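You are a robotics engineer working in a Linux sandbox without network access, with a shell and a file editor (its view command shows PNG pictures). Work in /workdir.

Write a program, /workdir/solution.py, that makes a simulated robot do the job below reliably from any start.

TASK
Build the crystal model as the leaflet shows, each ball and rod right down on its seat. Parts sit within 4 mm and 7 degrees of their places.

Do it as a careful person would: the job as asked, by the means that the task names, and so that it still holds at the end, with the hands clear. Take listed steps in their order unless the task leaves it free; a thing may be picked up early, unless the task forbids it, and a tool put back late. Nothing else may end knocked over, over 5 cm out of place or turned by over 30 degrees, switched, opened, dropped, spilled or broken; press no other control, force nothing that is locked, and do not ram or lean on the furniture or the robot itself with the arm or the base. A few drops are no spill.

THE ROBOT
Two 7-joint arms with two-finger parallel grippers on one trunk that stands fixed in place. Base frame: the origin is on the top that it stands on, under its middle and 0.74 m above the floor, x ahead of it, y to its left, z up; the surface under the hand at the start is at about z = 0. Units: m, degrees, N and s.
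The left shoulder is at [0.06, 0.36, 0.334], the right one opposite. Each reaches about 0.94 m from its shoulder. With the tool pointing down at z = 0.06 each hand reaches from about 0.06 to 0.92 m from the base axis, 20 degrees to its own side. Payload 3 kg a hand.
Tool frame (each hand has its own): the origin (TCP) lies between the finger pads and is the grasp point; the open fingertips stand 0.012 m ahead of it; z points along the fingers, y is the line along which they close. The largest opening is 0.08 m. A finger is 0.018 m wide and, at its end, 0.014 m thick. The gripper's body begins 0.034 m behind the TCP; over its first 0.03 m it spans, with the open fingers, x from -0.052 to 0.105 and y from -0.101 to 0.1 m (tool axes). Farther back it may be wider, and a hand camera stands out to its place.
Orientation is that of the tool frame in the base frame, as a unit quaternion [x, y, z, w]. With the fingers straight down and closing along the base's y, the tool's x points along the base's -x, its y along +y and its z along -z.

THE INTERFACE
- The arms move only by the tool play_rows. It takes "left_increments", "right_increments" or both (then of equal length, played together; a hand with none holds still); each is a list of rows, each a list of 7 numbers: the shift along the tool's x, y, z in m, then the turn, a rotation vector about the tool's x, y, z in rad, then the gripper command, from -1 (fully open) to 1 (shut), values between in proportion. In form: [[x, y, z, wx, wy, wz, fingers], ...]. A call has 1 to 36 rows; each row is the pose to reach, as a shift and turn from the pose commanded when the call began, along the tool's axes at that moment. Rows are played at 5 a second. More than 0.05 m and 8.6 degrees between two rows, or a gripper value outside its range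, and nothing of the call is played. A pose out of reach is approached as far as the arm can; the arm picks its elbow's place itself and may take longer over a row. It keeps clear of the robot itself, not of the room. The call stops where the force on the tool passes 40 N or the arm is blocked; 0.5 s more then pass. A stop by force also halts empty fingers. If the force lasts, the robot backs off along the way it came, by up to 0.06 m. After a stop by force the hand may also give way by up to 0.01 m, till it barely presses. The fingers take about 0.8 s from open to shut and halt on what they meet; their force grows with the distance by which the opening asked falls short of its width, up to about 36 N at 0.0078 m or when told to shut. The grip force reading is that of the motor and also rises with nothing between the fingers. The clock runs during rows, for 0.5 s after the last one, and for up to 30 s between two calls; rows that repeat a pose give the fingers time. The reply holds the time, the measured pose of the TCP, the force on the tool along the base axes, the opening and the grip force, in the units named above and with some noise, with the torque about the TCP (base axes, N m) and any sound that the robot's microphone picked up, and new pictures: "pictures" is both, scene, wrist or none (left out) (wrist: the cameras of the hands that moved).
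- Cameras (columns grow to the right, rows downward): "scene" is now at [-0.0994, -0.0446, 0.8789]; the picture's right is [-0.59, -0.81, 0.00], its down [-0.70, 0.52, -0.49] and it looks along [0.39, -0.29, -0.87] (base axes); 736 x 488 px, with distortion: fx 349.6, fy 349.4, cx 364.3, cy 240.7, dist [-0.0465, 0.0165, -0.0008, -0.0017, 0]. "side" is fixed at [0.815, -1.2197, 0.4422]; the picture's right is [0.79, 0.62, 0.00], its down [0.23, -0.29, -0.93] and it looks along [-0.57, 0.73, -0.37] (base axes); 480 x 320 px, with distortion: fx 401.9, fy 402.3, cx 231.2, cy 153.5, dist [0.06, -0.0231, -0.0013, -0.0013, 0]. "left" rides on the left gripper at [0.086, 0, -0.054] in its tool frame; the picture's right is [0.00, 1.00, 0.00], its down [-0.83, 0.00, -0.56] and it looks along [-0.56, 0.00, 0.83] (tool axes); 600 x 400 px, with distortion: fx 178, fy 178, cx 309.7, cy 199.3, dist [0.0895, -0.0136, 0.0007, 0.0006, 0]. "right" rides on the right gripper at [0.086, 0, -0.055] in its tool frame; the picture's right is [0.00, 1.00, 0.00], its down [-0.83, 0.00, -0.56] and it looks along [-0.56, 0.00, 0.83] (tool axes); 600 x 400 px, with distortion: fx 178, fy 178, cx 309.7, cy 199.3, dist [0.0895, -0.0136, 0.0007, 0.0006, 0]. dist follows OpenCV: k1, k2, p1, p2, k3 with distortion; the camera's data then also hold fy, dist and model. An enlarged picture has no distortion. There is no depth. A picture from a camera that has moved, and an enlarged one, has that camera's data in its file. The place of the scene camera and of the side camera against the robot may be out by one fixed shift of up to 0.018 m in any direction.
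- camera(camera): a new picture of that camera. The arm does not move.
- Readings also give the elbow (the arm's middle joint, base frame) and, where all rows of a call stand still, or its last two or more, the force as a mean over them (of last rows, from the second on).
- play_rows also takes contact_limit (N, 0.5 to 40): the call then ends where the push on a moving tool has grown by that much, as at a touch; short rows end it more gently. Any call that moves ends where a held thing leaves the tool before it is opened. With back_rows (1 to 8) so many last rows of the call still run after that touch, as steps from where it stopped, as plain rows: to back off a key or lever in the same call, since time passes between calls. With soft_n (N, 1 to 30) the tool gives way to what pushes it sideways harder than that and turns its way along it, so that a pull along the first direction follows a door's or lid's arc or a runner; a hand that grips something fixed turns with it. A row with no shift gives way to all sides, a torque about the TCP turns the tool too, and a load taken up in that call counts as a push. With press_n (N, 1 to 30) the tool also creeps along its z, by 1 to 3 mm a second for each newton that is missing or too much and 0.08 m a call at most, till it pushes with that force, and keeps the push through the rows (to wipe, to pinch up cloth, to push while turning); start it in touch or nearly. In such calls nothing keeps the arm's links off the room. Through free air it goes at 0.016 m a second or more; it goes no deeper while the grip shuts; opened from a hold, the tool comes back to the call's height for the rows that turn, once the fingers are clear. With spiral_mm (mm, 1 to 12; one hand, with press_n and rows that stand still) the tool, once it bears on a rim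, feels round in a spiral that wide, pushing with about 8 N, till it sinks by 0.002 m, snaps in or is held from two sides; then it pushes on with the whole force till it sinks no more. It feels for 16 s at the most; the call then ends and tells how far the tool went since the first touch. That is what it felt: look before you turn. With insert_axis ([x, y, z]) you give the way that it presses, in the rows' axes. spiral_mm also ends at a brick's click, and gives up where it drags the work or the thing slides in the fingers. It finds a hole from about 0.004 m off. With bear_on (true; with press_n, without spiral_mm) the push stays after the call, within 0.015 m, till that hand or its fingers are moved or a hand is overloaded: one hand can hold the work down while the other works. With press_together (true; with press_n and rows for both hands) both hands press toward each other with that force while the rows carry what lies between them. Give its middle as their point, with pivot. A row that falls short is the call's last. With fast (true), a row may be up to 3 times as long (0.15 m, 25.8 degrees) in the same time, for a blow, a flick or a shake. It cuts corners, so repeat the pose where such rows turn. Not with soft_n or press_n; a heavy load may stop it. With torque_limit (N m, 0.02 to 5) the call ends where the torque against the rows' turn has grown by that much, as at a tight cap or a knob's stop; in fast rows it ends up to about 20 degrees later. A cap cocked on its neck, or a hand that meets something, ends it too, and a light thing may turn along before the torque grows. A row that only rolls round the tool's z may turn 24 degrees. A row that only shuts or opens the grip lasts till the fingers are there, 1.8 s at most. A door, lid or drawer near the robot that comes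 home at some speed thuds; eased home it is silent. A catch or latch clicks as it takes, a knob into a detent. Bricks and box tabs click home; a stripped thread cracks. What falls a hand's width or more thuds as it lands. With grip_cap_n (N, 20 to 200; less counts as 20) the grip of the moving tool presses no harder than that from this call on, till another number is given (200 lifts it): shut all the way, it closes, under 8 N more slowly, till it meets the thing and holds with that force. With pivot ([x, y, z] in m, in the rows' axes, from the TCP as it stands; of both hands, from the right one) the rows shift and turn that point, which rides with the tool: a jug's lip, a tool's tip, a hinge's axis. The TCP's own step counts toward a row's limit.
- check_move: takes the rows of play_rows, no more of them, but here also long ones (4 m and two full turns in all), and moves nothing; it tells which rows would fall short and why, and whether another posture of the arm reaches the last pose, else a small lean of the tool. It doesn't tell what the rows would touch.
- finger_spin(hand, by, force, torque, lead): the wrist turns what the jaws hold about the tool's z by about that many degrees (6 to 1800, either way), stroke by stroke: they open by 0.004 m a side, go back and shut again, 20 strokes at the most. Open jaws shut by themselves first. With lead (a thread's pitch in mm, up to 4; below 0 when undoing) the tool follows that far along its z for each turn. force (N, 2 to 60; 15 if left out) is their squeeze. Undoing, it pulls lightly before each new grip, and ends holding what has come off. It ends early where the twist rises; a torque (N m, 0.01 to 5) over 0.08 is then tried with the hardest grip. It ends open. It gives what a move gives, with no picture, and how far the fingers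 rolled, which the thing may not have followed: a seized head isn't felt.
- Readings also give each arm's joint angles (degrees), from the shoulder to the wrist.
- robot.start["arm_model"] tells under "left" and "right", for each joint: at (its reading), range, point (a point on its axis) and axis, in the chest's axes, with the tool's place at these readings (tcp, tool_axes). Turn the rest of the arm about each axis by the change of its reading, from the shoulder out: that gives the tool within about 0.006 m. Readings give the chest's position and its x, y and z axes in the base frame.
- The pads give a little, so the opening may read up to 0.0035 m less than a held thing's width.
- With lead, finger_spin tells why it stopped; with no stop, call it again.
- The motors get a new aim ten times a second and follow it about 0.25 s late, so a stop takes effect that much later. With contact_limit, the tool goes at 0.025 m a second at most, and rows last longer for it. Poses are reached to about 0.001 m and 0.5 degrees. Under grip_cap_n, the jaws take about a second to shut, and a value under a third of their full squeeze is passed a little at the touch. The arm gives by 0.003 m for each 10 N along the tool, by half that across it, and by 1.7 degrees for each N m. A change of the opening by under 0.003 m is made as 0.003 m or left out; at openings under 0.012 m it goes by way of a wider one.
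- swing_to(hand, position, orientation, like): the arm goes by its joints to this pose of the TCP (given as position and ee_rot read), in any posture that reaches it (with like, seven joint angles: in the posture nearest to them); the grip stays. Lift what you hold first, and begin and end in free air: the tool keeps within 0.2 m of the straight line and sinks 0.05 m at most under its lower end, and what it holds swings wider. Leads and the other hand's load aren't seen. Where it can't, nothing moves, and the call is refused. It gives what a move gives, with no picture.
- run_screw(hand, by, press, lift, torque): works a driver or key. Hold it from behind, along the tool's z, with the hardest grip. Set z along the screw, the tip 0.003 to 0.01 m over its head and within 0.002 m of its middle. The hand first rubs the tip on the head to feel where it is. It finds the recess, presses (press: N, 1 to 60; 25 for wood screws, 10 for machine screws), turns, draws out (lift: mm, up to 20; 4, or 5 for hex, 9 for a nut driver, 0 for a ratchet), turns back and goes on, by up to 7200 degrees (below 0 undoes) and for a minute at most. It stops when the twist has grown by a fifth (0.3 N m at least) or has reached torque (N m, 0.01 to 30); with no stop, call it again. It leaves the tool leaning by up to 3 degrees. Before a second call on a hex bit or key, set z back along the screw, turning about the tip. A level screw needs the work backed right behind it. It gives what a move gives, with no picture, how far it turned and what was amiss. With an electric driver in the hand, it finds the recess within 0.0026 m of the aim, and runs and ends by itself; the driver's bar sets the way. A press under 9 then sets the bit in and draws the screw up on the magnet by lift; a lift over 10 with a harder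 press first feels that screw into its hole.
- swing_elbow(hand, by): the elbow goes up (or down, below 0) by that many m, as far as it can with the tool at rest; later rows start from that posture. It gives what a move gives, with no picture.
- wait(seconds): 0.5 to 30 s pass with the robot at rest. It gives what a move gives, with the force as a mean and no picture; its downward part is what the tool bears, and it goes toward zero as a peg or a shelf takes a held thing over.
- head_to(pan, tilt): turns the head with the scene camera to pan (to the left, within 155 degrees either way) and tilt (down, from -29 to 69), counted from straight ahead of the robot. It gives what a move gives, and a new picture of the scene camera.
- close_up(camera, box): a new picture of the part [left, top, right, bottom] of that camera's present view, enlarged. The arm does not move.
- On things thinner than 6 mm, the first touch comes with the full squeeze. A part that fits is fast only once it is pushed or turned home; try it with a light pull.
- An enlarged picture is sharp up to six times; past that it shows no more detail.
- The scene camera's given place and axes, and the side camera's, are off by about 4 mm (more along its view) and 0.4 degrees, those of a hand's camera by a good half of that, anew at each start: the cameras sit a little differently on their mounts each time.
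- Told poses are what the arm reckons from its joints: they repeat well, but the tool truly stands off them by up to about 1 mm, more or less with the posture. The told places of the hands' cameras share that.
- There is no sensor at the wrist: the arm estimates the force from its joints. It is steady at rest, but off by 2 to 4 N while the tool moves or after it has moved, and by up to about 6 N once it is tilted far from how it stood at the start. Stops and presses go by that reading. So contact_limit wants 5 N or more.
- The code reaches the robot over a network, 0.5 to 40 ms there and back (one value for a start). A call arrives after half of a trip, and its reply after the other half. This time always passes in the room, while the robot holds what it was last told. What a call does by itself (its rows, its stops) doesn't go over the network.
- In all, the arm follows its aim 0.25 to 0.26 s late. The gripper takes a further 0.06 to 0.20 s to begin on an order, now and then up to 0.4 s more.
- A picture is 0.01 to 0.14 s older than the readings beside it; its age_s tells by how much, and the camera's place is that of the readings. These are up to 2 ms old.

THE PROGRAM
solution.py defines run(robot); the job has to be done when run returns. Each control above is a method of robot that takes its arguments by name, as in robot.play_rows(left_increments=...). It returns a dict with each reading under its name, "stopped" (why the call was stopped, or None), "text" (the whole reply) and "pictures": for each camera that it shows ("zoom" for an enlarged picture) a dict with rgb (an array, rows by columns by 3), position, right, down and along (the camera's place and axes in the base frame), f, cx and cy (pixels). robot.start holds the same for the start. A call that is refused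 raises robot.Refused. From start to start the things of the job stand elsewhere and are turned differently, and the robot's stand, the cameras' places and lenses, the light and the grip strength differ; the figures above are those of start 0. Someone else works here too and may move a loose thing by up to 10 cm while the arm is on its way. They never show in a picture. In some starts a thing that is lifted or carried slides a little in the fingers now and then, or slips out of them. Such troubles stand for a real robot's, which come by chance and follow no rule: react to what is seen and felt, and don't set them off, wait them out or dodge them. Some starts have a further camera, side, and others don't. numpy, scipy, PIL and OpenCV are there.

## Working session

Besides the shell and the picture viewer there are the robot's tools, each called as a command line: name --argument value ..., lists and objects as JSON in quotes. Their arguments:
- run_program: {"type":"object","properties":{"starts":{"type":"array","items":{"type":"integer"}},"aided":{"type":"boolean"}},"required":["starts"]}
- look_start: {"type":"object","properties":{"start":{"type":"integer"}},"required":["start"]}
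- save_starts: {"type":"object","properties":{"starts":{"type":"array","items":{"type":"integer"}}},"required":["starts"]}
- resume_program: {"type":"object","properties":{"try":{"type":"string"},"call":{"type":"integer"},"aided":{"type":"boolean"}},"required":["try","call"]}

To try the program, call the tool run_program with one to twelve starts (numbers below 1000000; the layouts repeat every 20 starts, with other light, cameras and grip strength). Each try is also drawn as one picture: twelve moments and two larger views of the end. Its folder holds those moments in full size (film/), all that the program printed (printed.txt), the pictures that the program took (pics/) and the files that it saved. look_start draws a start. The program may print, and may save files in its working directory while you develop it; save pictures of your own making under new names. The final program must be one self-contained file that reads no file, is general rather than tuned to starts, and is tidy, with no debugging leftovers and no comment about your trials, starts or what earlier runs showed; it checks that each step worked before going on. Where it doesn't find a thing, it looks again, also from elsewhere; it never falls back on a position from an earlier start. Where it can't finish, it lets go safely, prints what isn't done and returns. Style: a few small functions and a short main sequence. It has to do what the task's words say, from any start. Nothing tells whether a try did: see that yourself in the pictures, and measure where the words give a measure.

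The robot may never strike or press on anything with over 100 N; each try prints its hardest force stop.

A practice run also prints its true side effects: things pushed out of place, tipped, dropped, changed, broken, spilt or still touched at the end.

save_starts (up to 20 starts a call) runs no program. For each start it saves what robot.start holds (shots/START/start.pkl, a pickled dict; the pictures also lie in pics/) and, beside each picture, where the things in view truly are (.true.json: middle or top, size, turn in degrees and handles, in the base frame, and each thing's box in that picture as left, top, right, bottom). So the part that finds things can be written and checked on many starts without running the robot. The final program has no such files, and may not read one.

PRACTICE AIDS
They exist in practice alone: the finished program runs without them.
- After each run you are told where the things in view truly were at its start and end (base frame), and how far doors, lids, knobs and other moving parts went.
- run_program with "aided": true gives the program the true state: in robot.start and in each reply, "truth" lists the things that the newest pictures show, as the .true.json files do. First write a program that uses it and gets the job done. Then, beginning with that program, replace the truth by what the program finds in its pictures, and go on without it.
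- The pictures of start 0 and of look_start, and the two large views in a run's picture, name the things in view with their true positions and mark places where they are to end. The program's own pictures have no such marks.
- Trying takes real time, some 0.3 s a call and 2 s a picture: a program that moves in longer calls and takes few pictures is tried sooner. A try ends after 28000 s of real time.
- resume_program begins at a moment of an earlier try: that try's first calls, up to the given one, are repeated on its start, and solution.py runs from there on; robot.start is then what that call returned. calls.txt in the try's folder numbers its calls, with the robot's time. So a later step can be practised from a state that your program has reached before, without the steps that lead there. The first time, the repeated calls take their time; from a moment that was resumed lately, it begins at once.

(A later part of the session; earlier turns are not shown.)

```bash
cd /workdir; cat src/f_job.py
```

```text
# ---------------------------------------------------------------- the bench


@dataclass
class Bench:
    """What is known of the table: the plates, the loose parts and the parts on their seats."""
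    arm: Arm
    plates: dict = field(default_factory=dict)
    loose: list = field(default_factory=list)
    built: dict = field(default_factory=dict)
    filled: set = field(default_factory=set)        # every seat that has had its part
    targets: list = field(default_factory=list)     # the seats that the part in the fingers may go to
    failures: int = 0                               # since that part was picked up
    detours: int = 0                                # how often a part was put on a spare seat

    @property
    def things(self):
        return [*self.plates.values(), *self.built.values(), *self.loose]

    def goal(self, seat):
        return Thing(seat.kind, self.plates[seat.plate].at(seat.spot), self.plates[seat.plate].R)

    def next_seats(self):
        """The empty seats of the first unfinished step; the nearest, where the arm needs most room, comes first."""
        empty = next(filter(None, ([seat for seat in step if seat not in self.built] for step in LEAFLET)), [])
        return sorted(empty, key=lambda seat: radius(self.goal(seat).p))

    def spare_seats(self, kind, away_from=SHOULDER):
        free = [s for s in SPARE if s.kind == kind and all(distance(self.goal(s), t) > 0.003 for t in self.loose)]
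        return sorted(free, key=lambda seat: -norm((self.goal(seat).p - away_from)[:2]))[:3]

    def is_over(self, part, kind, margin):
        plate = self.plates[kind]
        return np.all(np.abs(plate.local(part.p)[:2]) < plate.shape.box[1, :2] + margin)

    def strays(self):
        """The loose parts that lie on the base, or have left their places when their turn has come."""
        due = {seat.kind for seat in [*self.filled, *self.next_seats()]}
        placed = [t for t in self.loose if (t.axis[2] > 0.95 if t.shape.stems else self.is_over(t, 'tray', 0))]
        return [t for t in self.loose if self.is_over(t, 'base', 0.005) or t.kind in due and t not in placed]

    def route(self, stops, load, without=None):
        """The way from each of these poses to the next."""
        gap, things = max(self.arm.opening, self.arm.gap), [t for t in self.things if t is not without]
        return [pose for a, b in zip(stops, stops[1:]) for pose in route(a, b, gap, things, load)]

    def toil(self, stops, load, without=None):
        """How hard it is for the arm, in its best posture, to get to these poses in turn and away again."""
        way, linkage = self.route([HUB, *stops, HUB], load, without), self.arm.linkage
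        return linkage.hardship(linkage.postures, [HUB] + way).min()


def go(bench, goal, work=(), onward=()):
    """Travel to the goal, in a posture in which the arm can also go through the poses of its work there and onward.
    Returns whether there was such a way. With a load, the posture is only changed where it has to be."""
    arm, rest = bench.arm, [*work, goal, *onward]
    rest += bench.route([rest[-1], HUB], arm.load)
    direct = arm.hardship(bench.route([arm.pose, goal], arm.load) + rest)
    fresh = arm.linkage.hardship(arm.linkage.postures, [HUB] + bench.route([HUB, goal], arm.load) + rest)
    step = 0.03 if arm.load else 0.045
    if direct > fresh.min() + (DETOUR if arm.load else 0.5):
        arm.move(bench.route([arm.pose, HUB], arm.load), step)
        arm.swing(arm.linkage.postures[fresh.argmin()])
    way = bench.route([arm.pose, goal], arm.load)
    if arm.hardship(way + rest) == np.inf or not arm.reaches([*way, *work]) or onward and not arm.reaches(way + onward):
        return False
    arm.move(way, step)
    return True


def visit(bench, poses):
    """Bring the hand to each of these poses that is free and in reach, from the nearer end of the row."""
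    arm = bench.arm
    for p, R in min(poses, poses[::-1], key=lambda row: norm(row[0][0] - arm.pose[0])):
        free = p[1] < 0.12 and clearance(p[None], R[None], arm.gap, bench.things, arm.load)[0] > 0.02
        if free and go(bench, (p, R)):
            yield


def look_round(bench, thing, margin):
    """Enlarged pictures of a thing from three sides."""
    arm, bearing = bench.arm, heading(thing.p - SHOULDER)
    poses = [arm.viewpoint(thing.p, bearing + yaw, tilt, 0.4) for yaw, tilt in ((-65, 30), (0, 40), (75, 30))]
    return [arm.look(extent(thing, margin)) for _ in visit(bench, poses)]


def overview(bench, spread, jitter):
    """Pictures of the whole work area from above, from a zigzag of places that widens with the spread."""
    arm, middle = bench.arm, bench.plates['base'].p[0] if bench.plates else 0.32
    row = np.linspace(-0.95, -0.13, 5) if spread % 2 else np.linspace(-1.02, 0, 6)
    poses = [arm.viewpoint(np.array([middle - 0.055, y + jitter, 0]), 0, 19 - 4.5 * spread * (-1) ** i, 0.46)
             for i, y in enumerate(row)]
    return [arm.picture((170, top, 430, top + 173), arm.held()) for _ in visit(bench, poses) for top in (0, 85)]


def second_look(bench, part):
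    """A part that isn't upright, as enlarged pictures and the count of its kind show it; or None."""
    views, others = look_round(bench, part, 0.025), [t for t in bench.things if t is not part]
    if len(views) < 2:
        return part
    if not part.shape.radius:
        return find_rod(views, others, part)
    doubt = 0.15 + (missing(bench, part.kind) < 0) * (1 if part.kind == 'red ball' else -1)
    return identify(Thing(part.shape.colour, part.p), views, others, doubt)


def calibrate(bench, views):
    """Find how the camera sits on the hand, from views of the base from several sides."""
    base = find_square(views, 'base', [])
    if not base:
        raise Trouble('the base was not found')
    views = look_round(bench, base, 0.012) + views
    for reach in (0.006, 0.002):
        fit([base], views, [base], (0.005, 0.005, 0.001), (0, 0, 2), reach, mount=bench.arm.mount)


def standing_rods(bench, views):
    """The corner rods that stand, upright or a little aslant, in the rack or on a seat that still counts as empty."""
    places = [bench.goal(seat) for seat in SPARE + bench.next_seats() if seat.kind == 'corner rod']
    ways, shares = WAYS[angle(WAYS, UP) < 11], {}
    for rod in (rod for rod in places if all(distance(rod, t) > 0 for t in bench.loose)):
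        foot = rod.p - 0.058 * UP
        way = ways[shaft_contrast(views, bench.things, foot + 0.01 * ways, foot + 0.105 * ways).argmax()]
        aslant = Thing(rod.kind, foot + 0.058 * way, align(UP, way))
        upright, leaning = (fit([t], views, bench.things + [t], (0.001, 0.001, 0.0005), t is aslant, 0.002) for t in (rod, aslant))
        shares[rod if upright > leaning - 0.12 else aslant] = max(upright, leaning - 0.12)
    return sorted((rod for rod in shares if shares[rod] > 0.5), key=shares.get, reverse=True)[:missing(bench, 'corner rod')]


def missing(bench, kind):
    """How many parts of that kind are not accounted for."""
    wanted = sum(seat.kind == kind for step in LEAFLET for seat in step)
    return wanted - sum(t.kind == kind for t in bench.things + bench.arm.held())


def leaflet_wall(tray):
    """The leaflet leans back behind the tray; this slab stands in front of wherever it may be."""
    R, foot = turn('y', 68), np.array([tray.at(tray.shape.marks[0][0])[:, 0].min() - 0.015, -0.75, 0])
    return Thing('leaflet', foot - R @ [0.14, 0, 0.1], R)


def find_plates(bench, views, scene):
    plates = {kind: find_square(views, kind, scene, bench.plates.get(kind)) for kind in PLATES}
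    for kind, plate in plates.items():
        if not plate:
            raise Trouble(f'the {kind} was not found')
    if bench.plates:
        quarters = np.round((heading(bench.plates['base'].R[:, 0]) - heading(plates['base'].R[:, 0])) / 90)
        plates['base'].R = plates['base'].R @ turn('z', 90 * quarters)
    bench.plates = dict(plates, leaflet=leaflet_wall(plates['tray']))


def take_stock(bench, views):
    """Work out from these views where everything is, and which of the seated parts are still on their seats."""
    def unseated(parts):
        return [b for b in balls if all(norm(b.p - t.p) > 0.012 for t in parts if t.shape.radius)]

    def present(part):
        found = any(norm(b.p - part.p) < (0.011 if part.kind == 'stemmed ball' else 0.003) for b in balls)
        return found or fit([part], views, scene, 0.001, 0.5) > 0.3

    balls = [ball for colour in CHROMA for ball in find_balls(views, colour)]
    find_plates(bench, views, [*bench.built.values(), *unseated(bench.built.values())])
    seated = {seat: bench.goal(seat) for seat in bench.filled}
    scene = [*bench.plates.values(), *seated.values(), *unseated(seated.values())]
    bench.built = {seat: bench.goal(seat) for seat, part in seated.items() if present(part)}
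    bench.loose = unseated(bench.built.values())
    bench.loose = list(filter(None, [identify(b, views, [t for t in bench.things if t is not b]) for b in bench.loose]))
    if missing(bench, 'frame'):
        bench.loose += filter(None, [find_frame(views, bench.things)])
    if missing(bench, 'corner rod') > 0:
        bench.loose += standing_rods(bench, views)
    while missing(bench, 'corner rod') > 0 and (rod := find_rod(views, bench.things)):
        bench.loose.append(rod)


def release_leaning(bench, views):
    """A stemmed ball stays aslant in its hole after a knock; it counts as loose again if the hand can get at it."""
    for seat in (seat for seat in list(bench.built) if seat.kind == 'stemmed ball'):
        part = bench.built[seat]
        ball, others = Thing('red', part.p), [t for t in bench.things if t is not part]
        share = fit([ball], views, others + [ball], (0.005, 0.005, 0.001), 0, 0.008)
        aslant = Thing(part.kind, ball.p, align(UP, ball.p - part.p + 0.095 * UP))
        if share < 0.4 or norm(ball.p - part.p) < 0.0045:
            continue
        if bench.failures < 4 and transfers({aslant: 0}, part, others):
            del bench.built[seat]
            bench.loose.append(aslant)
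        else:
            print('A stemmed ball leans in its hole and cannot be set right.')


def survey(bench, attempt):
    """Look over the table, from more and more places till all parts are accounted for."""
    views = []
    for spread in (1, 2, 3):
        views += overview(bench, spread, 0.02 * ((attempt + 1) % 3 - 1))
        if len(views) < 6:
            raise Trouble('the arm could not look over the table')
        if not bench.arm.mount.any():
            calibrate(bench, views)
        take_stock(bench, views)
        if not any(missing(bench, kind) for kind in OPENING):
            break
    askew = [t for t in bench.loose if t.kind != 'frame' and t.axis[2] < (0.9999 if t.shape.radius else 0.95)]
    bench.loose = list(filter(None, [second_look(bench, t) if t in askew else t for t in bench.loose]))
    release_leaning(bench, views)


# ---------------------------------------------------------------- looking closely

def close_ups(arm, thing):
    """Enlarged pictures of a part: of its ball, its ends or its eyes."""
    shape = thing.shape
    heights = [0] * bool(shape.radius) + [0.014 - shape.foot] * bool(shape.stems) + [shape.foot - 0.01] * bool(shape.hold)
    spots = [((0, 0, z), 0.021) for z in heights] or [((*at, 0), 0.035) for at in CORNERS]
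    return [arm.look(thing.at(spot) + r * WAYS) for spot, r in spots]


def spot_part(bench, part):
    """Look again where a loose part lies."""
    before, views = part.copy(), close_ups(bench.arm, part)
    twist = (0.3, 0.3, 2) if part.axis[2] > 0.9999 else 3
    for reach in (0.003, 0.007):
        part.p, part.R = before.p, before.R
        share = fit([part], views, bench.things, (0.002, 0.002, 0.0007), twist, reach)
        if share > 0.6:
            break
    if share < 0.4 or norm(part.p - before.p) > 0.008:
        raise Trouble(f'the {part.kind} is not where it was')


def rocked(frame):
    """The frame tipped a little either way about each of its sides."""
    sides = [(frame.at((*at, 0)), frame.R @ turn('z', 90 * i)) for i, at in enumerate(EDGES)]
    return [frame.seen_from(p, R).moved(p, R @ turn('y', tip)) for p, R in sides for tip in (-5, -2.5, 2.5, 5)]


def slips(bench, part, views):
    """Guesses at how a part may lie after it has slid or swung in the fingers. A rod that points at the camera
    shows too little to be borne out."""
    p, R = bench.arm.pose
    if part.shape.width < 0.02:
        shifts = ([-s * part.axis for s in np.arange(-0.012, 0.033, 0.004)] if part.shape.hold else
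                  [R @ (x, 0, z) for x in np.arange(-0.024, 0.025, 0.008) for z in (0, 0.005)])
        guesses = [part.moved(shift).seen_from(p, R).moved(p, R @ turn('y', pitch))
                   for shift in shifts for pitch in range(-24, 25, 4 if part.shape.hold else 8)]
        least = min(0.22, 0.8 * norm(np.cross(part.axis, unit(views[0].p - part.p)))) * bool(part.shape.hold)
        return [t for t in guesses if norm(np.cross(t.axis, unit(views[0].p - t.p))) >= least]
    ball = Thing(part.shape.colour, part.p)
    fit([ball], views, bench.things + [ball], 0.005, 0, 0.008)
    part, ways = Thing(part.kind, ball.p, part.R), WAYS[angle(WAYS, part.axis) < 50]
    if part.shape.stems:
        return aim_stem(part, views, bench.things, ways)
    swung = [part.turned(R @ turn('y', pitch) @ R.T) for pitch in range(-45, 46, 10)]
    return [aim_bore(part, views, bench.things, ways, held=True)[0]] + swung


def spot_load(bench):
    """Look how the part lies in the fingers; where it isn't as expected, search for it."""
    arm = bench.arm

    def match(part, views, slack=1, reach=0.004):
        share = fit([part], views, bench.things + [part], slack * np.array([0.0012, 0.0007, 0.0012]),
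                    slack * np.array([1.5, 2, 1.5]), reach, arm.pose[1])
        if part.shape.stems or not part.shape.radius:
            return share
        plain, = bore_contrast(part, views, bench.things, part.axis[None], held=True)
        return share - 0.3 + np.clip(2 * plain, 0, 0.3)

    def settle(part, views, slack):
        reaches = {part: 0.003 + 0.001 * slack, part.copy(): 0.0012}
        merits = {guess: match(guess, views, slack, reach) for guess, reach in reaches.items()}
        if part.kind == 'frame' and merits[part] < 0.85:
            merits.update((guess, match(guess, views)) for guess in rocked(part))
        return max(merits.items(), key=lambda pair: pair[1])

    expected, = arm.held()
    views = close_ups(arm, expected)
    part, merit = settle(expected.copy(), views, 1)
    if merit < (0.86 if part.shape.hold else 0.72):
        views.append(arm.look(extent(part, 0.025)))
        guess = max(slips(bench, expected, views), key=lambda guess: match(guess, views, 2, 0.005))
        other, other_merit = settle(guess, close_ups(arm, guess), 2)
        if other_merit > merit + 0.05:
            part, merit = other, other_merit
    if merit < 0.35:
        raise Misgrip(f'the {part.kind} was not made out in the fingers')
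    arm.load = part.seen_from(*arm.pose)


def spot_seat(bench, seat):
    """Look again where the seat's plate stands with all that is on it, most closely at the seat."""
    arm, goal, plate = bench.arm, bench.goal(seat), bench.plates[seat.plate]
    socket, before = goal.p - (goal.shape.foot - seat.depth) * UP, plate.p
    views = [arm.look(extent(plate)), arm.look(socket + block([-0.03] * 3, [0.03, 0.03, 0.01]))]
    body = [plate] + [part for other, part in bench.built.items() if other.plate == seat.plate]
    share = fit(body, views, bench.things + arm.held(), (0.002, 0.002, 0.0007), (0, 0, 0.7))
    if share < 0.4 or norm(plate.p - before) > 0.006:
        raise Trouble(f'the {plate.kind} is not where it was')
    if goal.shape.stems:
        fit(body, views[1:], bench.things + arm.held(), (0.001, 0.001, 0), 0, 0.0015, near=socket)


# ---------------------------------------------------------------- taking and seating a part

def errands(bench):
    """What to pick up next, in order of preference: parts of one kind, and the seats that they may go to.
    Strays come first, before more is built round them, and then whatever keeps the hand from them."""
    empty, strays = bench.next_seats(), bench.strays()
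    for part in strays:
        own, spare = [seat for seat in empty if seat.kind == part.kind], bench.spare_seats(part.kind)
        yield [part], spare + own if part.shape.stems else own + spare
    for part in strays if bench.detours < 8 and all(seat.kind != 'frame' for seat in bench.built) else ():
        for other in blockers(part, bench.things):
            if spare := bench.spare_seats(other.kind, part.p):
                yield [other], spare
    for kind in dict.fromkeys(seat.kind for seat in empty):
        own = [seat for seat in empty if seat.kind == kind]
        yield [t for t in bench.loose if t.kind == kind and t not in strays], own + bench.spare_seats(kind)


def urgency(bench, part):
    """A cost for each part: balls that crowd the frame go first, and stemmed balls that bar the way to the base."""
    kind = {'stemmed ball': 'base', 'green ball': 'frame', 'red ball': 'frame'}.get(part.kind)
    return sum(30 * norm(part.p - t.p) for t in [bench.plates['base'], *bench.loose] if t.kind == kind)


def plans(bench, parts, targets):
    """Ways to pick up one of these parts, the best first: part, grip, load, opening, its seats and the next stop.
    The last resort is any grip that gets it out of a tight spot, to lay it down elsewhere."""
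    def toil(_, part, grip, load, placing):
        return sum(bench.toil(stops, load, part) for stops in ([[grip, placing]] if direct else [[grip], [placing]]))

    for seat in targets if parts else ():
        options = transfers({t: urgency(bench, t) for t in parts}, bench.goal(seat), bench.things)[:180:3]
        for direct in (True, False):
            for _, part, grip, load, placing in ranked(options, toil):
                yield part, grip, load, OPENING[part.kind], targets, placing if direct else HUB
    for part in parts:
        for _, grip, opening in snatches(part, bench.things)[:200:4]:
            yield part, grip, part.seen_from(*grip), opening, [], HUB


def reach_for(bench):
    """Bring the open hand above the next part; returns it, its grip and the load that it will be."""
    for errand in errands(bench):
        for part, grip, load, opening, targets, stop in plans(bench, *errand):
            bench.arm.opening, bench.targets = opening, targets
            above = raised(grip, max(extent(part, 0.035)[:, 2].max() - grip[0][2], 0.05))
            if go(bench, above, [grip], bench.route([above, stop], load, part)):
                return part, grip, load
    raise Trouble(f'no {bench.next_seats()[0].kind} was found that can be picked up')


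def take(bench):
    """Pick up the next part."""
    arm = bench.arm
    part, grip, load = reach_for(bench)
    hand, planned = Thing('hand', *grip).seen_from(part.p, part.R), load.moved(*grip).seen_from(part.p, part.R)
    if part.kind != 'corner rod' or part.axis[2] > 0.95:        # a lying rod's outline is lost among its shadows
        spot_part(bench, part)
    hand, width = hand.moved(part.p, part.R), min(part.shape.width, arm.opening - 0.008)
    arm.move([raised((hand.p, hand.R), 0.025)], 0.02)
    arm.move([(hand.p, hand.R)], 0.005, contact_limit=10)
    arm.grip(0)
    if not 0.65 * width < arm.gap < width + 0.002:
        raise Trouble(f'the fingers missed the {part.kind}')
    bench.loose = [t for t in bench.loose if t is not part]
    bench.built = {seat: t for seat, t in bench.built.items() if t is not part}
    arm.load, arm.span, bench.failures = planned.moved(part.p, part.R).seen_from(*arm.pose), arm.gap, 0
    arm.load.p[1] = load.p[1]
    arm.move([raised(arm.pose, 0.012), raised(arm.pose, 0.05)], 0.012)


def carry(bench, targets):
    """Bring the load to above the first of these seats that it can get to; returns that seat."""
    def toil(_, pose):
        direct = arm.hardship(bench.route([arm.pose, pose, HUB], arm.load))
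        return direct if direct < np.inf else DETOUR + bench.toil([pose], arm.load)

    arm = bench.arm
    spot_load(bench)
    for seat in targets:
        for _, pose in ranked(hand_poses(arm.load, bench.goal(seat), bench.things), toil):
            if go(bench, raised(pose, seat.depth + 0.04), [pose]):
                return seat
    raise Misgrip(f'the {arm.load.kind} cannot be brought to a seat as it is held')


def line_up(bench, seat, nudge):
    """Bring the load to just above its seat by sight, nudged toward the camera; returns the pose that seats it."""
    arm = bench.arm
    for height in (0.012, 0.003):
        spot_load(bench)
        if angle(arm.held()[0].axis, UP) > 8:
            raise Misgrip(f'the {seat.kind} has swung in the fingers')
        spot_seat(bench, seat)
        p, R = seat_pose(arm.load, bench.goal(seat), arm.pose[1])
        if clearance(p[None], R[None], OPENING[seat.kind], bench.things)[0] < 0:
            raise Misgrip(f'there is no room to seat the {seat.kind} as it is held')
        pose = p + nudge * unit(R @ arm.eye.p * [1, 1, 0]), R
        arm.move([raised(pose, seat.depth + height + 0.005), raised(pose, seat.depth + height)], 0.005, contact_limit=14)
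    return pose


def press_home(bench, seat, pose):
    """Lower the load till it bears firmly; returns how far short of its seat it then is."""
    arm = bench.arm
    for limit in (12, 24):
        if not arm.follow([raised(pose, -0.01)], 0.003, contact_limit=limit):
            return np.inf
        short = arm.pose[0][2] - pose[0][2]
        if not 0.002 < short < seat.depth - 0.003:
            break
    if short < 0.005:
        spot_load(bench)
        part, = arm.held()
        aslant = 0 if part.kind in BORED else angle(part.axis, UP)          # its peg keeps a ball straight
        short = max(norm(part.p - bench.goal(seat).p), aslant / 2000)
    return short


def put(bench, seat):
    """Put the load on its seat, let it go and see that it sits there."""
    arm, side = bench.arm, 1
    for nudge in (0, 0.0015, -0.0015, 0.003, -0.003):
        pose = line_up(bench, seat, side * nudge)
        short = press_home(bench, seat, pose)
        if short < 0.0035:
            break
        if not nudge and short < seat.depth:
            side = -1
        arm.move([raised(arm.pose, 0.012), raised(pose, seat.depth + 0.025)], 0.008)
    else:
        raise Misgrip(f'the {seat.kind} did not go onto its seat')
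    arm.load, part = None, bench.goal(seat)
    bench.loose.append(part)
    arm.grip(OPENING[seat.kind])
    arm.move([raised(arm.pose, 0.01), raised(arm.pose, 0.06)], 0.015)
    share = fit([part], close_ups(arm, part), bench.things, (0.001, 0.001, 0.002), 1.5)
    if share < 0.45 or norm(part.p - bench.goal(seat).p) > 0.0035:
        raise Trouble(f'the {seat.kind} does not sit on its seat')
    if seat in SPARE:
        bench.detours += 1
        raise Trouble(f'the {seat.kind} had to be set down on the way')
    bench.loose.remove(part)
    bench.built[seat] = bench.goal(seat)
    bench.filled.add(seat)


def resting_poses(load, tray, things):
    """Poses, the best first, that have the load on the tray with room round it, lying as low as it can or upright."""
    spheres, fingers = load.beads(), np.vstack([block(*box) for box in hand_boxes(0.05)])
    points = spheres[:, :3] @ STANCES.swapaxes(1, 2)
    low = np.minimum(np.min(points[..., 2] - spheres[:, 3], axis=1), np.min(STANCES[:, 2] @ fingers.T, axis=1))
    offsets = np.c_[points.mean(axis=1)[:, :2], low]
    costs = 200 * (points[..., 2].max(axis=1) - low) + angle(STANCES[..., 2], -UP) / 30
    if load.kind in BORED:
        costs += np.minimum(angle(STANCES @ load.axis, UP), angle(STANCES @ load.axis, -UP)) / 15
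    best = np.repeat(np.argsort(costs)[:144], 49)
    spots = tray.at([(x, y, TRAY_TOP) for x in np.linspace(-0.08, 0.08, 7) for y in np.linspace(-0.08, 0.08, 7)] * 144)
    P, R = spots - offsets[best], STANCES[best]
    room = clearance(P, R, 0.05, [Thing('rails', tray.p, tray.R) if t is tray else t for t in things], load)
    costs = costs[best] + strain(P, R) + 20 * norm(spots - tray.p) + 0.1 / np.clip(room - 0.003, 1e-9, 1)
    return [(P[i], R[i]) for i in np.argsort(costs)[:30] if room[i] > 0.004]


def set_down(bench):
    """Lay the load down on the tray, to take it anew."""
    arm = bench.arm
    with suppress(Misgrip):
        spot_load(bench)
    for pose in resting_poses(arm.load, bench.plates['tray'], bench.things):
        if go(bench, raised(pose, 0.04), [pose]):
            arm.follow([raised(pose, -0.005)], 0.004, contact_limit=8)
            kind, arm.load = arm.load.kind, None
            raise Trouble(f'the {kind} had to be laid down on the way')
    raise Trouble(f'no free spot was found for the {arm.load.kind}')


# ---------------------------------------------------------------- the job

def make_room(arm):
    """Park the left hand aside, and stretch the right arm till its elbow is well off the wall behind."""
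    start = arm.robot.start
    way = ([0.52, 0.42, 0.38] - np.array(start['left_position'])) @ Rot.from_quat(start['left_ee_rot']).as_matrix()
    shifts = np.linspace(0 * way, way, int(norm(way) / 0.04) + 2)[1:]
    arm.note(arm.robot.play_rows(left_increments=[[*shift.tolist(), 0, 0, 0, -1] for shift in shifts]))
    p, R = arm.pose
    arm.follow([(p + max(0.43 - radius(p), 0) * unit((p - SHOULDER) * [1, 1, 0]), R)])


def build(bench):
    """Fill the empty seats in the leaflet's order. A part that keeps failing as it is held is put by and taken anew."""
    while empty := bench.next_seats():
        if not bench.arm.load:
            take(bench)
        targets = [seat for seat in bench.targets if (seat in empty and bench.failures < 2) or seat in SPARE]
        if bench.failures > 2 or not targets:
            set_down(bench)
        put(bench, carry(bench, targets))


def back_off(arm):
    """Get clear of the work after a trouble."""
    with suppress(Trouble):
        if not arm.load:
            arm.grip(max(arm.gap + 0.008, 0.024))
        p, R = arm.pose
        ways = (in_steps([(p, R), (p + 0.06 * UP + out * unit(p - SHOULDER) * [1, 1, 0], R)], 0.015) for out in (0, 0.015, 0.03, 0.06))
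        for way in itertools.islice(filter(arm.reaches, ways), 1):
            arm.follow(way)


def run(robot):
    bench, trouble = Bench(Arm(robot)), None
    make_room(bench.arm)
    for attempt in range(30):
        try:
            if not isinstance(trouble, Misgrip):
                survey(bench, attempt)
            if not bench.next_seats():
                print('The model is built.')
                return
            trouble = None
            build(bench)
        except Trouble as error:
            print(f'Trying again: {error}.')
            trouble, bench.failures = error, bench.failures + 1
            back_off(bench.arm)
        if bench.failures > 7:
            break
    if bench.arm.load:
        with suppress(Trouble):
            set_down(bench)
        back_off(bench.arm)
    print('Not on its seat:', ', '.join(seat.kind for step in LEAFLET for seat in step if seat not in bench.built))
```

```bash
cd /workdir; cat src/a_shapes.py src/d_arm.py
```

```text
"""Build the barium titanate model of the leaflet with the right arm and its hand camera.

Every thing is a known shape whose pose is fitted to its outline in enlarged pictures. The same shapes serve to
choose grips and ways that touch nothing else. Units are m, degrees and N; poses are in the robot's base frame.
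"""
import itertools
from contextlib import suppress
from dataclasses import dataclass, field

import cv2
import numpy as np
from scipy.spatial import cKDTree
from scipy.spatial.transform import Rotation as Rot

UP = np.array([0.0, 0.0, 1.0])


# ---------------------------------------------------------------- geometry

def norm(v):
    return np.linalg.norm(v, axis=-1)


def unit(v):
    return v / np.maximum(norm(v), 1e-12)[..., None]


def turn(axis, degrees):
    return Rot.from_euler(axis, degrees, degrees=True).as_matrix()


def angle(a, b):
    return np.degrees(np.arctan2(norm(np.cross(a, b)), np.sum(a * b, axis=-1)))


def heading(v):
    return np.degrees(np.arctan2(v[..., 1], v[..., 0]))


def align(a, b):
    """The smallest rotation that takes direction a to direction b."""
    return Rot.from_rotvec(unit(np.cross(a, b) + [1e-9, 0, 0]) * np.radians(angle(a, b))).as_matrix()


def directions(step):
    """Directions about that many degrees apart, all round."""
    k = np.arange(int(41253 / step ** 2)) + 0.5
    z = 1 - 2 * k / len(k)
    return np.vstack([UP, np.c_[np.sqrt(1 - z * z) * np.cos(2.39996 * k), np.sqrt(1 - z * z) * np.sin(2.39996 * k), z]])


def spokes(ways, n):
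    """n directions square to each of these ways."""
    first = unit(np.cross(ways, [0.3, 0.9, 0.1]))
    return np.stack([np.cos(a) * first + np.sin(a) * np.cross(ways, first) for a in np.arange(n) * 2 * np.pi / n], -2)


def lathe(profile, at=(0, 0), n=24):
    a = np.linspace(0, 2 * np.pi, n, endpoint=False)
    return np.vstack([np.c_[at[0] + r * np.cos(a), at[1] + r * np.sin(a), np.full(n, z)] for r, z in profile])


def globe(r, half):
    latitude = np.linspace(-1, 1, 25) * np.arcsin(half / r)
    return lathe(zip(r * np.cos(latitude), r * np.sin(latitude)), n=48)


def block(low, high):
    return np.array(list(itertools.product(*zip(low, high))), float)


def beads(a, b, r, step=0.006):
    """A row of spheres (x, y, z, radius) from a to b."""
    n = int(norm(np.subtract(b, a)) / step) + 2
    return np.c_[np.linspace(a, b, n), np.full(n, r)]


# ---------------------------------------------------------------- the kit

@dataclass
class Shape:
    solids: list                # convex point clouds, each with its tone
    marks: list                 # flat figures, each with its tone and the way it faces along z
    beads: np.ndarray           # spheres that fill it, to keep clear of
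    width: float = 0.0          # between the fingers
    foot: float = 0.0           # from its origin down to the end that goes onto the seat
    hold: float = 0.0           # from its origin up to where it is gripped
    colour: str = ''
    radius: float = 0.0         # of its ball
    stems: tuple = ()           # spans along z of bare shaft
    box: np.ndarray = None      # the low and high corner of a slab


def ball_shape(colour, r, flat=None):
    """A ball; one that is flat at this distance from its middle has a bore."""
    mouths = [(lathe([(0.0038, s * 0.0155)]), 'bore', s) for s in (1, -1) if flat]
    return Shape([(globe(r, flat or r), colour)], mouths, np.array([[0, 0, 0, r]]), 2 * r, flat or r, 0, colour, r)


def rod_shape(low, high, tips, colour='', r=0.0, hold=0.0):
    """A shaft from low to high with thinner tips of the given lengths, and maybe a ball at its origin."""
    solids, shoulders = [(lathe([(0.005, low), (0.005, high)]), 'metal')], []
    for end, tip in zip((low, high), (-tips[0], tips[1])):
        if tip:
            profile = [(0.0035, end), (0.0035, end + tip - np.sign(tip) * 0.001), (0.0025, end + tip)]
            solids.append((lathe(profile), 'metal'))
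            shoulders += [(lathe([(0.005, end)]), 'metal', np.sign(tip))] * bool(hold)
    filling = beads([0, 0, low - tips[0] + 0.005], [0, 0, high + tips[1] - 0.005], 0.005)
    if r:
        solids.append((globe(r, r), colour))
        filling = np.vstack([filling, [0, 0, 0, r]])
    stems = [(a, b) for a, b in ((low, -r), (r, high)) if b - a > 0.02]
    return Shape(solids, shoulders, filling, 0.01 if hold else 2 * r, tips[0] - low, hold, colour, r, stems)


def slab_shape(x, y, top, tone, holes=(), solids=(), filling=()):
    rim = np.array([(-x, -y, top), (x, -y, top), (x, y, top), (-x, y, top)])
    marks = [(rim, tone, 1)] + [(lathe([(0.004, top)], at), 'dark', 1) for at in holes]
    filling = np.vstack([beads(rim[i - 1], rim[i], -0.002, 0.012) for i in range(4)] + list(filling))
    return Shape(list(solids), marks, filling, box=np.array([(-x, -y, 0), (x, y, top)]))


def base_plate():
    pegs = [lathe([(0.0035, 0.024), (0.0035, 0.035), (0.0025, 0.036)], at) for at in CORNERS + MIDDLE]
    collars = [lathe([(0.0075, BASE_TOP), (0.0075, 0.024)], at) for at in CORNERS + MIDDLE]
    return slab_shape(0.1, 0.1, BASE_TOP, 'light', EDGES, [(cloud, 'metal') for cloud in pegs + collars],
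                [[[*at, z, 0.005] for at in CORNERS + MIDDLE for z in (0.025, 0.031)]])


def square_frame():
    ends = [(CORNERS[i - 1], CORNERS[i]) for i in range(4)]
    bars = [block([*np.minimum(a, b) - 0.0037, -0.0036], [*np.maximum(a, b) + 0.0037, 0.0036]) for a, b in ends]
    eyes = [lathe([(0.0095, -0.0039), (0.0095, 0.0039)], at) for at in CORNERS]
    filling = [beads([*a, 0], [*b, 0], 0.0055) for a, b in ends] + [[[*at, 0, 0.01] for at in CORNERS]]
    return Shape([(cloud, 'metal') for cloud in bars + eyes], [], np.vstack(filling), 0.008, 0.004)


CORNERS = [(0.07, 0.07), (-0.07, 0.07), (-0.07, -0.07), (0.07, -0.07)]
EDGES = [(0.07, 0), (0, 0.07), (-0.07, 0), (0, -0.07)]
MIDDLE = [(0, 0)]
RACK_HOLES = [(x, y) for x in (-0.06, 0.06) for y in (-0.09, -0.03, 0.03, 0.09)] + MIDDLE
PLATES, BORED = ('base', 'rack', 'tray'), ('green ball', 'red ball')
BASE_TOP, RACK_TOP, TRAY_TOP = 0.022, 0.025, 0.008
RAILS = np.vstack([beads((-0.14, y, 0.013), (0.02, y, 0.013), 0.004) for y in (-0.045, 0.045)])     # on the tray
SHAPES = {
    'green': ball_shape('green', 0.019),
    'red': ball_shape('red', 0.018),
    'blue': ball_shape('blue', 0.013),
    'green ball': ball_shape('green', 0.019, 0.0165),
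    'red ball': ball_shape('red', 0.018, 0.0165),
    'stemmed ball': rod_shape(-0.089, 0, (0.012, 0), 'red', 0.018),
    'centre rod': rod_shape(-0.0535, 0.0535, (0.014, 0.014), 'blue', 0.013, hold=0.041),
    'corner rod': rod_shape(-0.0495, 0.0495, (0.018, 0.018), hold=0.039),
    'frame': square_frame(),
    'base': base_plate(),
    'rack': slab_shape(0.09, 0.12, RACK_TOP, 'light', RACK_HOLES),
    'tray': slab_shape(0.145, 0.135, TRAY_TOP, 'wood', filling=[RAILS]),
    'rails': Shape([], [], RAILS),
    'leaflet': slab_shape(0.14, 0.3, 0.1, 'light'),
}


@dataclass(frozen=True)
class Seat:
    kind: str
    spot: tuple                 # of the seated part's origin, in the axes of its plate
    depth: float                # how far the part sinks from its first touch
    plate: str


def seats(kind, spots, z, depth, plate='base'):
    return [Seat(kind, (*at, z), depth, plate) for at in spots]


LEAFLET = [
    seats('green ball', CORNERS, 0.0405, 0.012) + seats('red ball', MIDDLE, 0.0405, 0.012),
    seats('centre rod', MIDDLE, 0.1105, 0.014),
    seats('stemmed ball', EDGES, 0.111, 0.012),
    seats('corner rod', CORNERS, 0.1065, 0.018),
    seats('frame', MIDDLE, 0.16, 0.018),
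    seats('green ball', CORNERS, 0.1805, 0.01) + seats('red ball', MIDDLE, 0.1805, 0.014),
]
SPARE = [                       # where a part can be set down on the way
    *seats('stemmed ball', RACK_HOLES, 0.114, 0.012, 'rack'), *seats('corner rod', RACK_HOLES, 0.0745, 0.018, 'rack'),
    *seats('centre rod', RACK_HOLES, 0.0785, 0.014, 'rack'),
    *seats('frame', [(-0.058, 0)], 0.021, 0.008, 'tray')]


@dataclass(eq=False)
class Thing:
    kind: str
    p: np.ndarray
    R: np.ndarray = field(default_factory=lambda: np.eye(3))

    @property
    def shape(self):
        return SHAPES[self.kind]

    @property
    def axis(self):
        return self.R[:, 2]

    def at(self, local):
        return self.p + np.asarray(local) @ self.R.T

    def local(self, points):
        return (points - self.p) @ self.R

    def beads(self):
        return np.c_[self.at(self.shape.beads[:, :3]), self.shape.beads[:, 3]]

    def moved(self, p, R=np.eye(3)):
        """The same thing, carried along by a frame at p with axes R."""
        return Thing(self.kind, p + R @ self.p, R @ self.R)

    def turned(self, R):
        return Thing(self.kind, self.p, R @ self.R)

    def copy(self):
        return self.turned(np.eye(3))

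    def seen_from(self, p, R):
        return Thing(self.kind, (self.p - p) @ R, R.T @ self.R)


def extent(thing, margin=0.008):
    spheres = thing.beads()
    return block(np.min(spheres[:, :3] - spheres[:, 3:], axis=0) - margin,
                 np.max(spheres[:, :3] + spheres[:, 3:], axis=0) + margin)


def box_distance(points, box):
    return norm(np.maximum(np.maximum(box[0] - points, points - box[1]), 0))


def distances(a, b):
    """For each bead of the first thing, its room from the second; below 0 where it cuts into that."""
    own, other = a.beads(), b.beads()
    room = np.min(norm(own[:, None, :3] - other[:, :3]) - other[:, 3], axis=1)
    if b.shape.box is not None:
        room = np.minimum(room, box_distance(b.local(own[:, :3]), b.shape.box))
    return room - own[:, 3]


def distance(a, b):
    return distances(a, b).min()


def hand_boxes(gap):
    """The gripper in its own axes, as pairs of low and high corners; the fingers come first."""
    w = gap / 2
    fingers = [((-0.009, w, -0.008), (0.009, w + 0.014, 0.012)), ((-0.011, w, -0.034), (0.011, w + 0.027, -0.008))]
    fingers += [((a[0], -b[1], a[2]), (b[0], -a[1], b[2])) for a, b in fingers]
    return np.array(fingers + [
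        ((-0.023, -0.103, -0.05), (0.023, 0.103, -0.034)), ((-0.027, -0.103, -0.07), (0.027, 0.103, -0.05)),
        ((-0.032, -0.103, -0.115), (0.032, 0.103, -0.07)), ((-0.053, -0.017, -0.086), (-0.029, 0.017, -0.043)),
        ((0.074, -0.014, -0.083), (0.11, 0.014, -0.047)), ((0.03, -0.01, -0.098), (0.08, 0.01, -0.066)),
        ((-0.045, -0.09, -0.165), (0.045, 0.045, -0.105)), ((-0.06, -0.06, -0.29), (0.06, 0.06, -0.165))])


# ---------------------------------------------------------------- the arm

SHOULDER = np.array([0.06, -0.36, 0.0])
DOWN = turn('y', 180)
WRIST = 0.207                   # from the TCP back to the wrist


class Trouble(Exception):
    """A step did not go as planned."""


class Misgrip(Trouble):
    """The trouble lies in how the load is held; the table is as it was."""


def tool(yaw, tilt=0.0):
    """The fingers point down, then lean by tilt with the camera's side up."""
    return turn('z', yaw) @ DOWN @ turn('y', tilt)


def raised(pose, height):
    return pose[0] + height * UP, pose[1]


def radius(p):
    """The distance from the arm's column."""
    return norm((p - SHOULDER)[..., :2])


def wrist_yaw(p, R):
    """How far the hand is turned about the upright against its bearing from the arm's column."""
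    upright = R @ DOWN.T
    yaw = np.arctan2(upright[..., 1, 0] - upright[..., 0, 1], upright[..., 0, 0] + upright[..., 1, 1])
    return (np.degrees(yaw) - heading(p - SHOULDER) + 135) % 360 - 135


def posture(p, R):
    """A pose as its distance and bearing from the arm's column, its height, its yaw against that bearing, and its lean."""
    bearing, yaw = heading(p - SHOULDER), wrist_yaw(p, R)
    return np.r_[radius(p), bearing, p[2], yaw, Rot.from_matrix(turn('z', -bearing - yaw) @ R @ DOWN.T).as_rotvec()]


def sweep(start, goal):
    """Poses from one pose to another, well round the column and within the wrist's travel."""
    a, b = posture(*start), posture(*goal)
    first, last = (radius(p - WRIST * R[:, 2]) for p, R in (start, goal))
    count = int(max(norm(goal[0] - start[0]) / 0.03, abs(b[1] + b[3] - a[1] - a[3]) / 12, norm(b[4:] - a[4:]) / 0.2))
    poses = []
    for k, (r, bearing, z, yaw, *lean) in enumerate(np.linspace(a, b, count + 2)):
        R, out = turn('z', bearing + yaw) @ Rot.from_rotvec(lean).as_matrix() @ DOWN, turn('z', bearing)[:, 0]
        p, least = SHOULDER + r * out + z * UP, min(0.34, first + 0.02 * k, last + 0.02 * (count + 1 - k))
        poses.append((p + out * max(0.0, least - radius(p - WRIST * R[:, 2])), R))
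    return poses


def in_steps(poses, step):
    """The way from the first pose through the others, by at most that step and 7 degrees at a time."""
    steps = []
    for (p0, R0), (p1, R1) in zip(poses, poses[1:]):
        spin = Rot.from_matrix(R0.T @ R1).as_rotvec()
        shares = np.linspace(0, 1, int(max(norm(p1 - p0) / step, np.degrees(norm(spin)) / 7)) + 2)[1:, None]
        steps += zip(p0 + shares * (p1 - p0), R0 @ Rot.from_rotvec(shares * spin).as_matrix())
    return steps


HUB = np.array([0.46, -0.53, 0.38]), tool(0, 19)        # in free air; here the arm changes its posture
DETOUR = 5                                              # the cost of taking a load there


class Linkage:
    """Foresees the postures of the arm, which follows its tool with the least motion of its joints."""

    def __init__(self, start):
        model, chest = start['arm_model']['right'], np.array(start['chest axes'])
        self.zero, self.limits = np.radians(model['at']), np.radians(model['range']).T
        self.points = start['chest position'] + np.vstack([model['point'], model['tcp']]) @ chest
        self.axes, self.R = model['axis'] @ chest, (model['tool_axes'] @ chest).T
        self.postures = np.radians([(-23 - roll, -5, roll, 118, 0, 86, -23) for roll in range(-60, 61, 15)])
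        for _ in range(6):
            self.postures = self.step(self.postures, *HUB)[0]

    def step(self, q, p, R):
        """Move each row of joint angles toward a pose; also returns how tight it was for the arm."""
        turns = [Rot.from_rotvec(np.outer(a, axis)).as_matrix() for a, axis in zip((q - self.zero).T, self.axes)]
        frames = np.array(list(itertools.accumulate(turns, np.matmul)))
        links, axes = (np.einsum('jnab,jb->jna', frames, v) for v in (np.diff(self.points, axis=0), self.axes))
        levers = np.cumsum(links[::-1], axis=0)[::-1]
        J = np.dstack([np.cross(axes, levers), axes]).transpose(1, 2, 0)
        way = np.c_[p - self.points[0] - levers[0], Rot.from_matrix(R @ (frames[-1] @ self.R).swapaxes(1, 2)).as_rotvec()]
        free = np.ones(q.shape, bool)
        for _ in range(2):
            JT = J.swapaxes(1, 2) * free[..., None]
            wish = q + (JT @ np.linalg.solve(J @ JT + 2e-5 * np.eye(6), way[..., None]))[..., 0]
            moved = np.clip(wish, *self.limits)
            free &= moved == wish
        left = way - np.einsum('nij,nj->ni', J, moved - q)
        elbow, wrist = self.points[0] + links[:3].sum(axis=0), links[:5].sum(axis=0)
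        astray = box_distance(elbow, ((-0.06, -1, 0.44), (1, -0.2, 1)))
        folded = np.maximum(0.185 - np.minimum(norm(wrist - 0.07 * axes[1]), norm(wrist + 0.07 * axes[1])), 0)
        cramped = np.maximum(1 - np.minimum(moved - self.limits[0], self.limits[1] - moved) / 0.14, 0)
        return moved, norm(np.c_[astray / 0.028, folded / 0.013, cramped, left[:, :3] / 0.001, left[:, 3:] / 0.007])

    def hardship(self, q, poses):
        """For each posture to start from, how hard the way through the poses is. It is infinite where a joint runs out,
        the wrist comes near the shoulder, or the elbow near the wall behind, the trunk or the things on the table."""
        worst, travel = np.zeros(len(q)), 0
        for pose in in_steps(poses, 0.015):
            before, (q, tight) = q, self.step(q, *pose)
            worst, travel = np.maximum(worst, tight), travel + norm(q - before)
        return np.where(worst < 1.6, 2 * worst ** 2 + 0.1 * travel, np.inf)


class Arm:
    """The right arm with its camera, and its load (in the tool's axes) with the span at which it was gripped."""

    def __init__(self, robot):
        self.robot, self.state, self.linkage = robot, robot.start, Linkage(robot.start)
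        self.opening, self.load, self.span, self.mount = 0.08, None, 0.0, np.zeros(6)
        self.lens = robot.start['pictures'].get('right') or robot.camera(camera='right')['pictures']['right']
        self.eye = Thing('camera', *camera_pose(self.lens)).seen_from(*self.pose)

    @property
    def pose(self):
        return np.array(self.state['right_position']), Rot.from_quat(self.state['right_ee_rot']).as_matrix()

    @property
    def gap(self):
        return self.state['right_finger_gap']

    def held(self):
        return [self.load.moved(*self.pose)] if self.load else []

    def note(self, reply):
        """Take in the readings after a move."""
        self.state = reply
        if self.load and self.gap < 0.4 * self.span:
            kind, self.load = self.load.kind, None
            raise Trouble(f'the {kind} slipped out of the fingers')

    def rows(self, poses):
        p0, R0 = self.pose
        fingers, spin, rows = float(np.clip(1 - self.opening / 0.04, -1, 1)), np.zeros(3), []
        for p, R in poses:
            short = Rot.from_matrix(R0.T @ R).as_rotvec()
            spin = min(short, short - 2 * np.pi * unit(short), key=lambda way: norm(way - spin))
            rows.append([*((p - p0) @ R0).tolist(), *spin.tolist(), fingers])
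        return rows

    def play(self, poses, **limits):
        self.note(self.robot.play_rows(right_increments=self.rows(poses), **limits))

    def follow(self, poses, step=0.04, **limits):
        """Go through the poses, by at most step a row, and come to rest; returns why it was stopped, if it was."""
        steps = in_steps([self.pose, *poses, poses[-1]], step)
        while steps:
            turned = np.array([norm(row[3:6]) for row in self.rows(steps[:36])])
            count = int(np.argmax(np.r_[turned > 2.8, True]))
            self.play(steps[:count], **limits)
            if self.state['stopped']:
                return self.state['stopped']
            p, R = steps[count - 1]
            if 'out of reach' in self.state['text'] and norm(self.pose[0] - p) + 0.1 * norm((self.pose[1] - R).ravel()) > 0.005:
                raise Trouble('a pose was out of reach')
            steps = steps[count:]
        return None

    def move(self, poses, step=0.04, **limits):
        stopped = self.follow(poses, step, **limits)
        if stopped:
            raise Trouble(f'a move was stopped: {stopped}')

    def hardship(self, poses):
        return self.linkage.hardship(np.radians([self.state['right_joint angles']]), [self.pose] + poses)[0]

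    def reaches(self, poses):
        """Whether the arm can go through these poses from where it is."""
        keys = [poses[i] for i in np.unique(np.linspace(0, len(poses) - 1, 36).round().astype(int))]
        try:
            return 'every row is in reach' in self.robot.check_move(right_increments=self.rows(keys))['text']
        except self.robot.Refused:
            return False

    def swing(self, joints):
        """Take up another posture at the hub."""
        with suppress(self.robot.Refused):
            self.note(self.robot.swing_to(hand='right', position=HUB[0].tolist(), like=np.degrees(joints).tolist(),
                                          orientation=Rot.from_matrix(HUB[1]).as_quat().tolist()))

    def grip(self, opening):
        self.opening = opening
        self.play([self.pose] * 2)

    def picture(self, box, in_the_way=()):
        p, R = self.pose
        fingers = [p + block(*corners) @ R.T for corners in hand_boxes(self.gap)[:5]]
        fingers += [thing.at(cloud) for thing in in_the_way for cloud, _ in thing.shape.solids]
        reply = self.robot.close_up(camera='right', box=[int(edge) for edge in box])
        return View(reply['pictures']['zoom'], self.mount, fingers)

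    def look(self, points, margin=6):
        """An enlarged picture of the part of the camera's view that holds these points."""
        q = self.eye.moved(*self.pose).local(points)
        xy = np.clip(q[:, :2] / np.maximum(q[:, 2:], 0.01), -1.5, 1.5)
        squared, k = np.sum(xy ** 2, axis=1, keepdims=True), self.lens.get('dist', (0, 0))
        uv = self.lens['f'] * xy * (1 + k[0] * squared + k[1] * squared ** 2) + [self.lens['cx'], self.lens['cy']]
        size = np.array(self.lens['rgb'].shape[1::-1])
        low, high = np.clip(uv.min(axis=0) - margin, 0, size), np.clip(uv.max(axis=0) + margin, 0, size)
        half = size * np.clip(np.max((high - low) / size), 1 / 6, 1) / 2
        middle = np.clip((low + high) / 2, half, size - half)
        return self.picture([*(middle - half), *(middle + half)])

    def viewpoint(self, target, yaw, tilt, distance):
        """The pose from which the camera has the target a little above the middle of its picture."""
        R = tool(yaw, tilt)
        return target - R @ (self.eye.p + distance * self.eye.R @ unit(np.array([0, -0.4, 1]))), R
```

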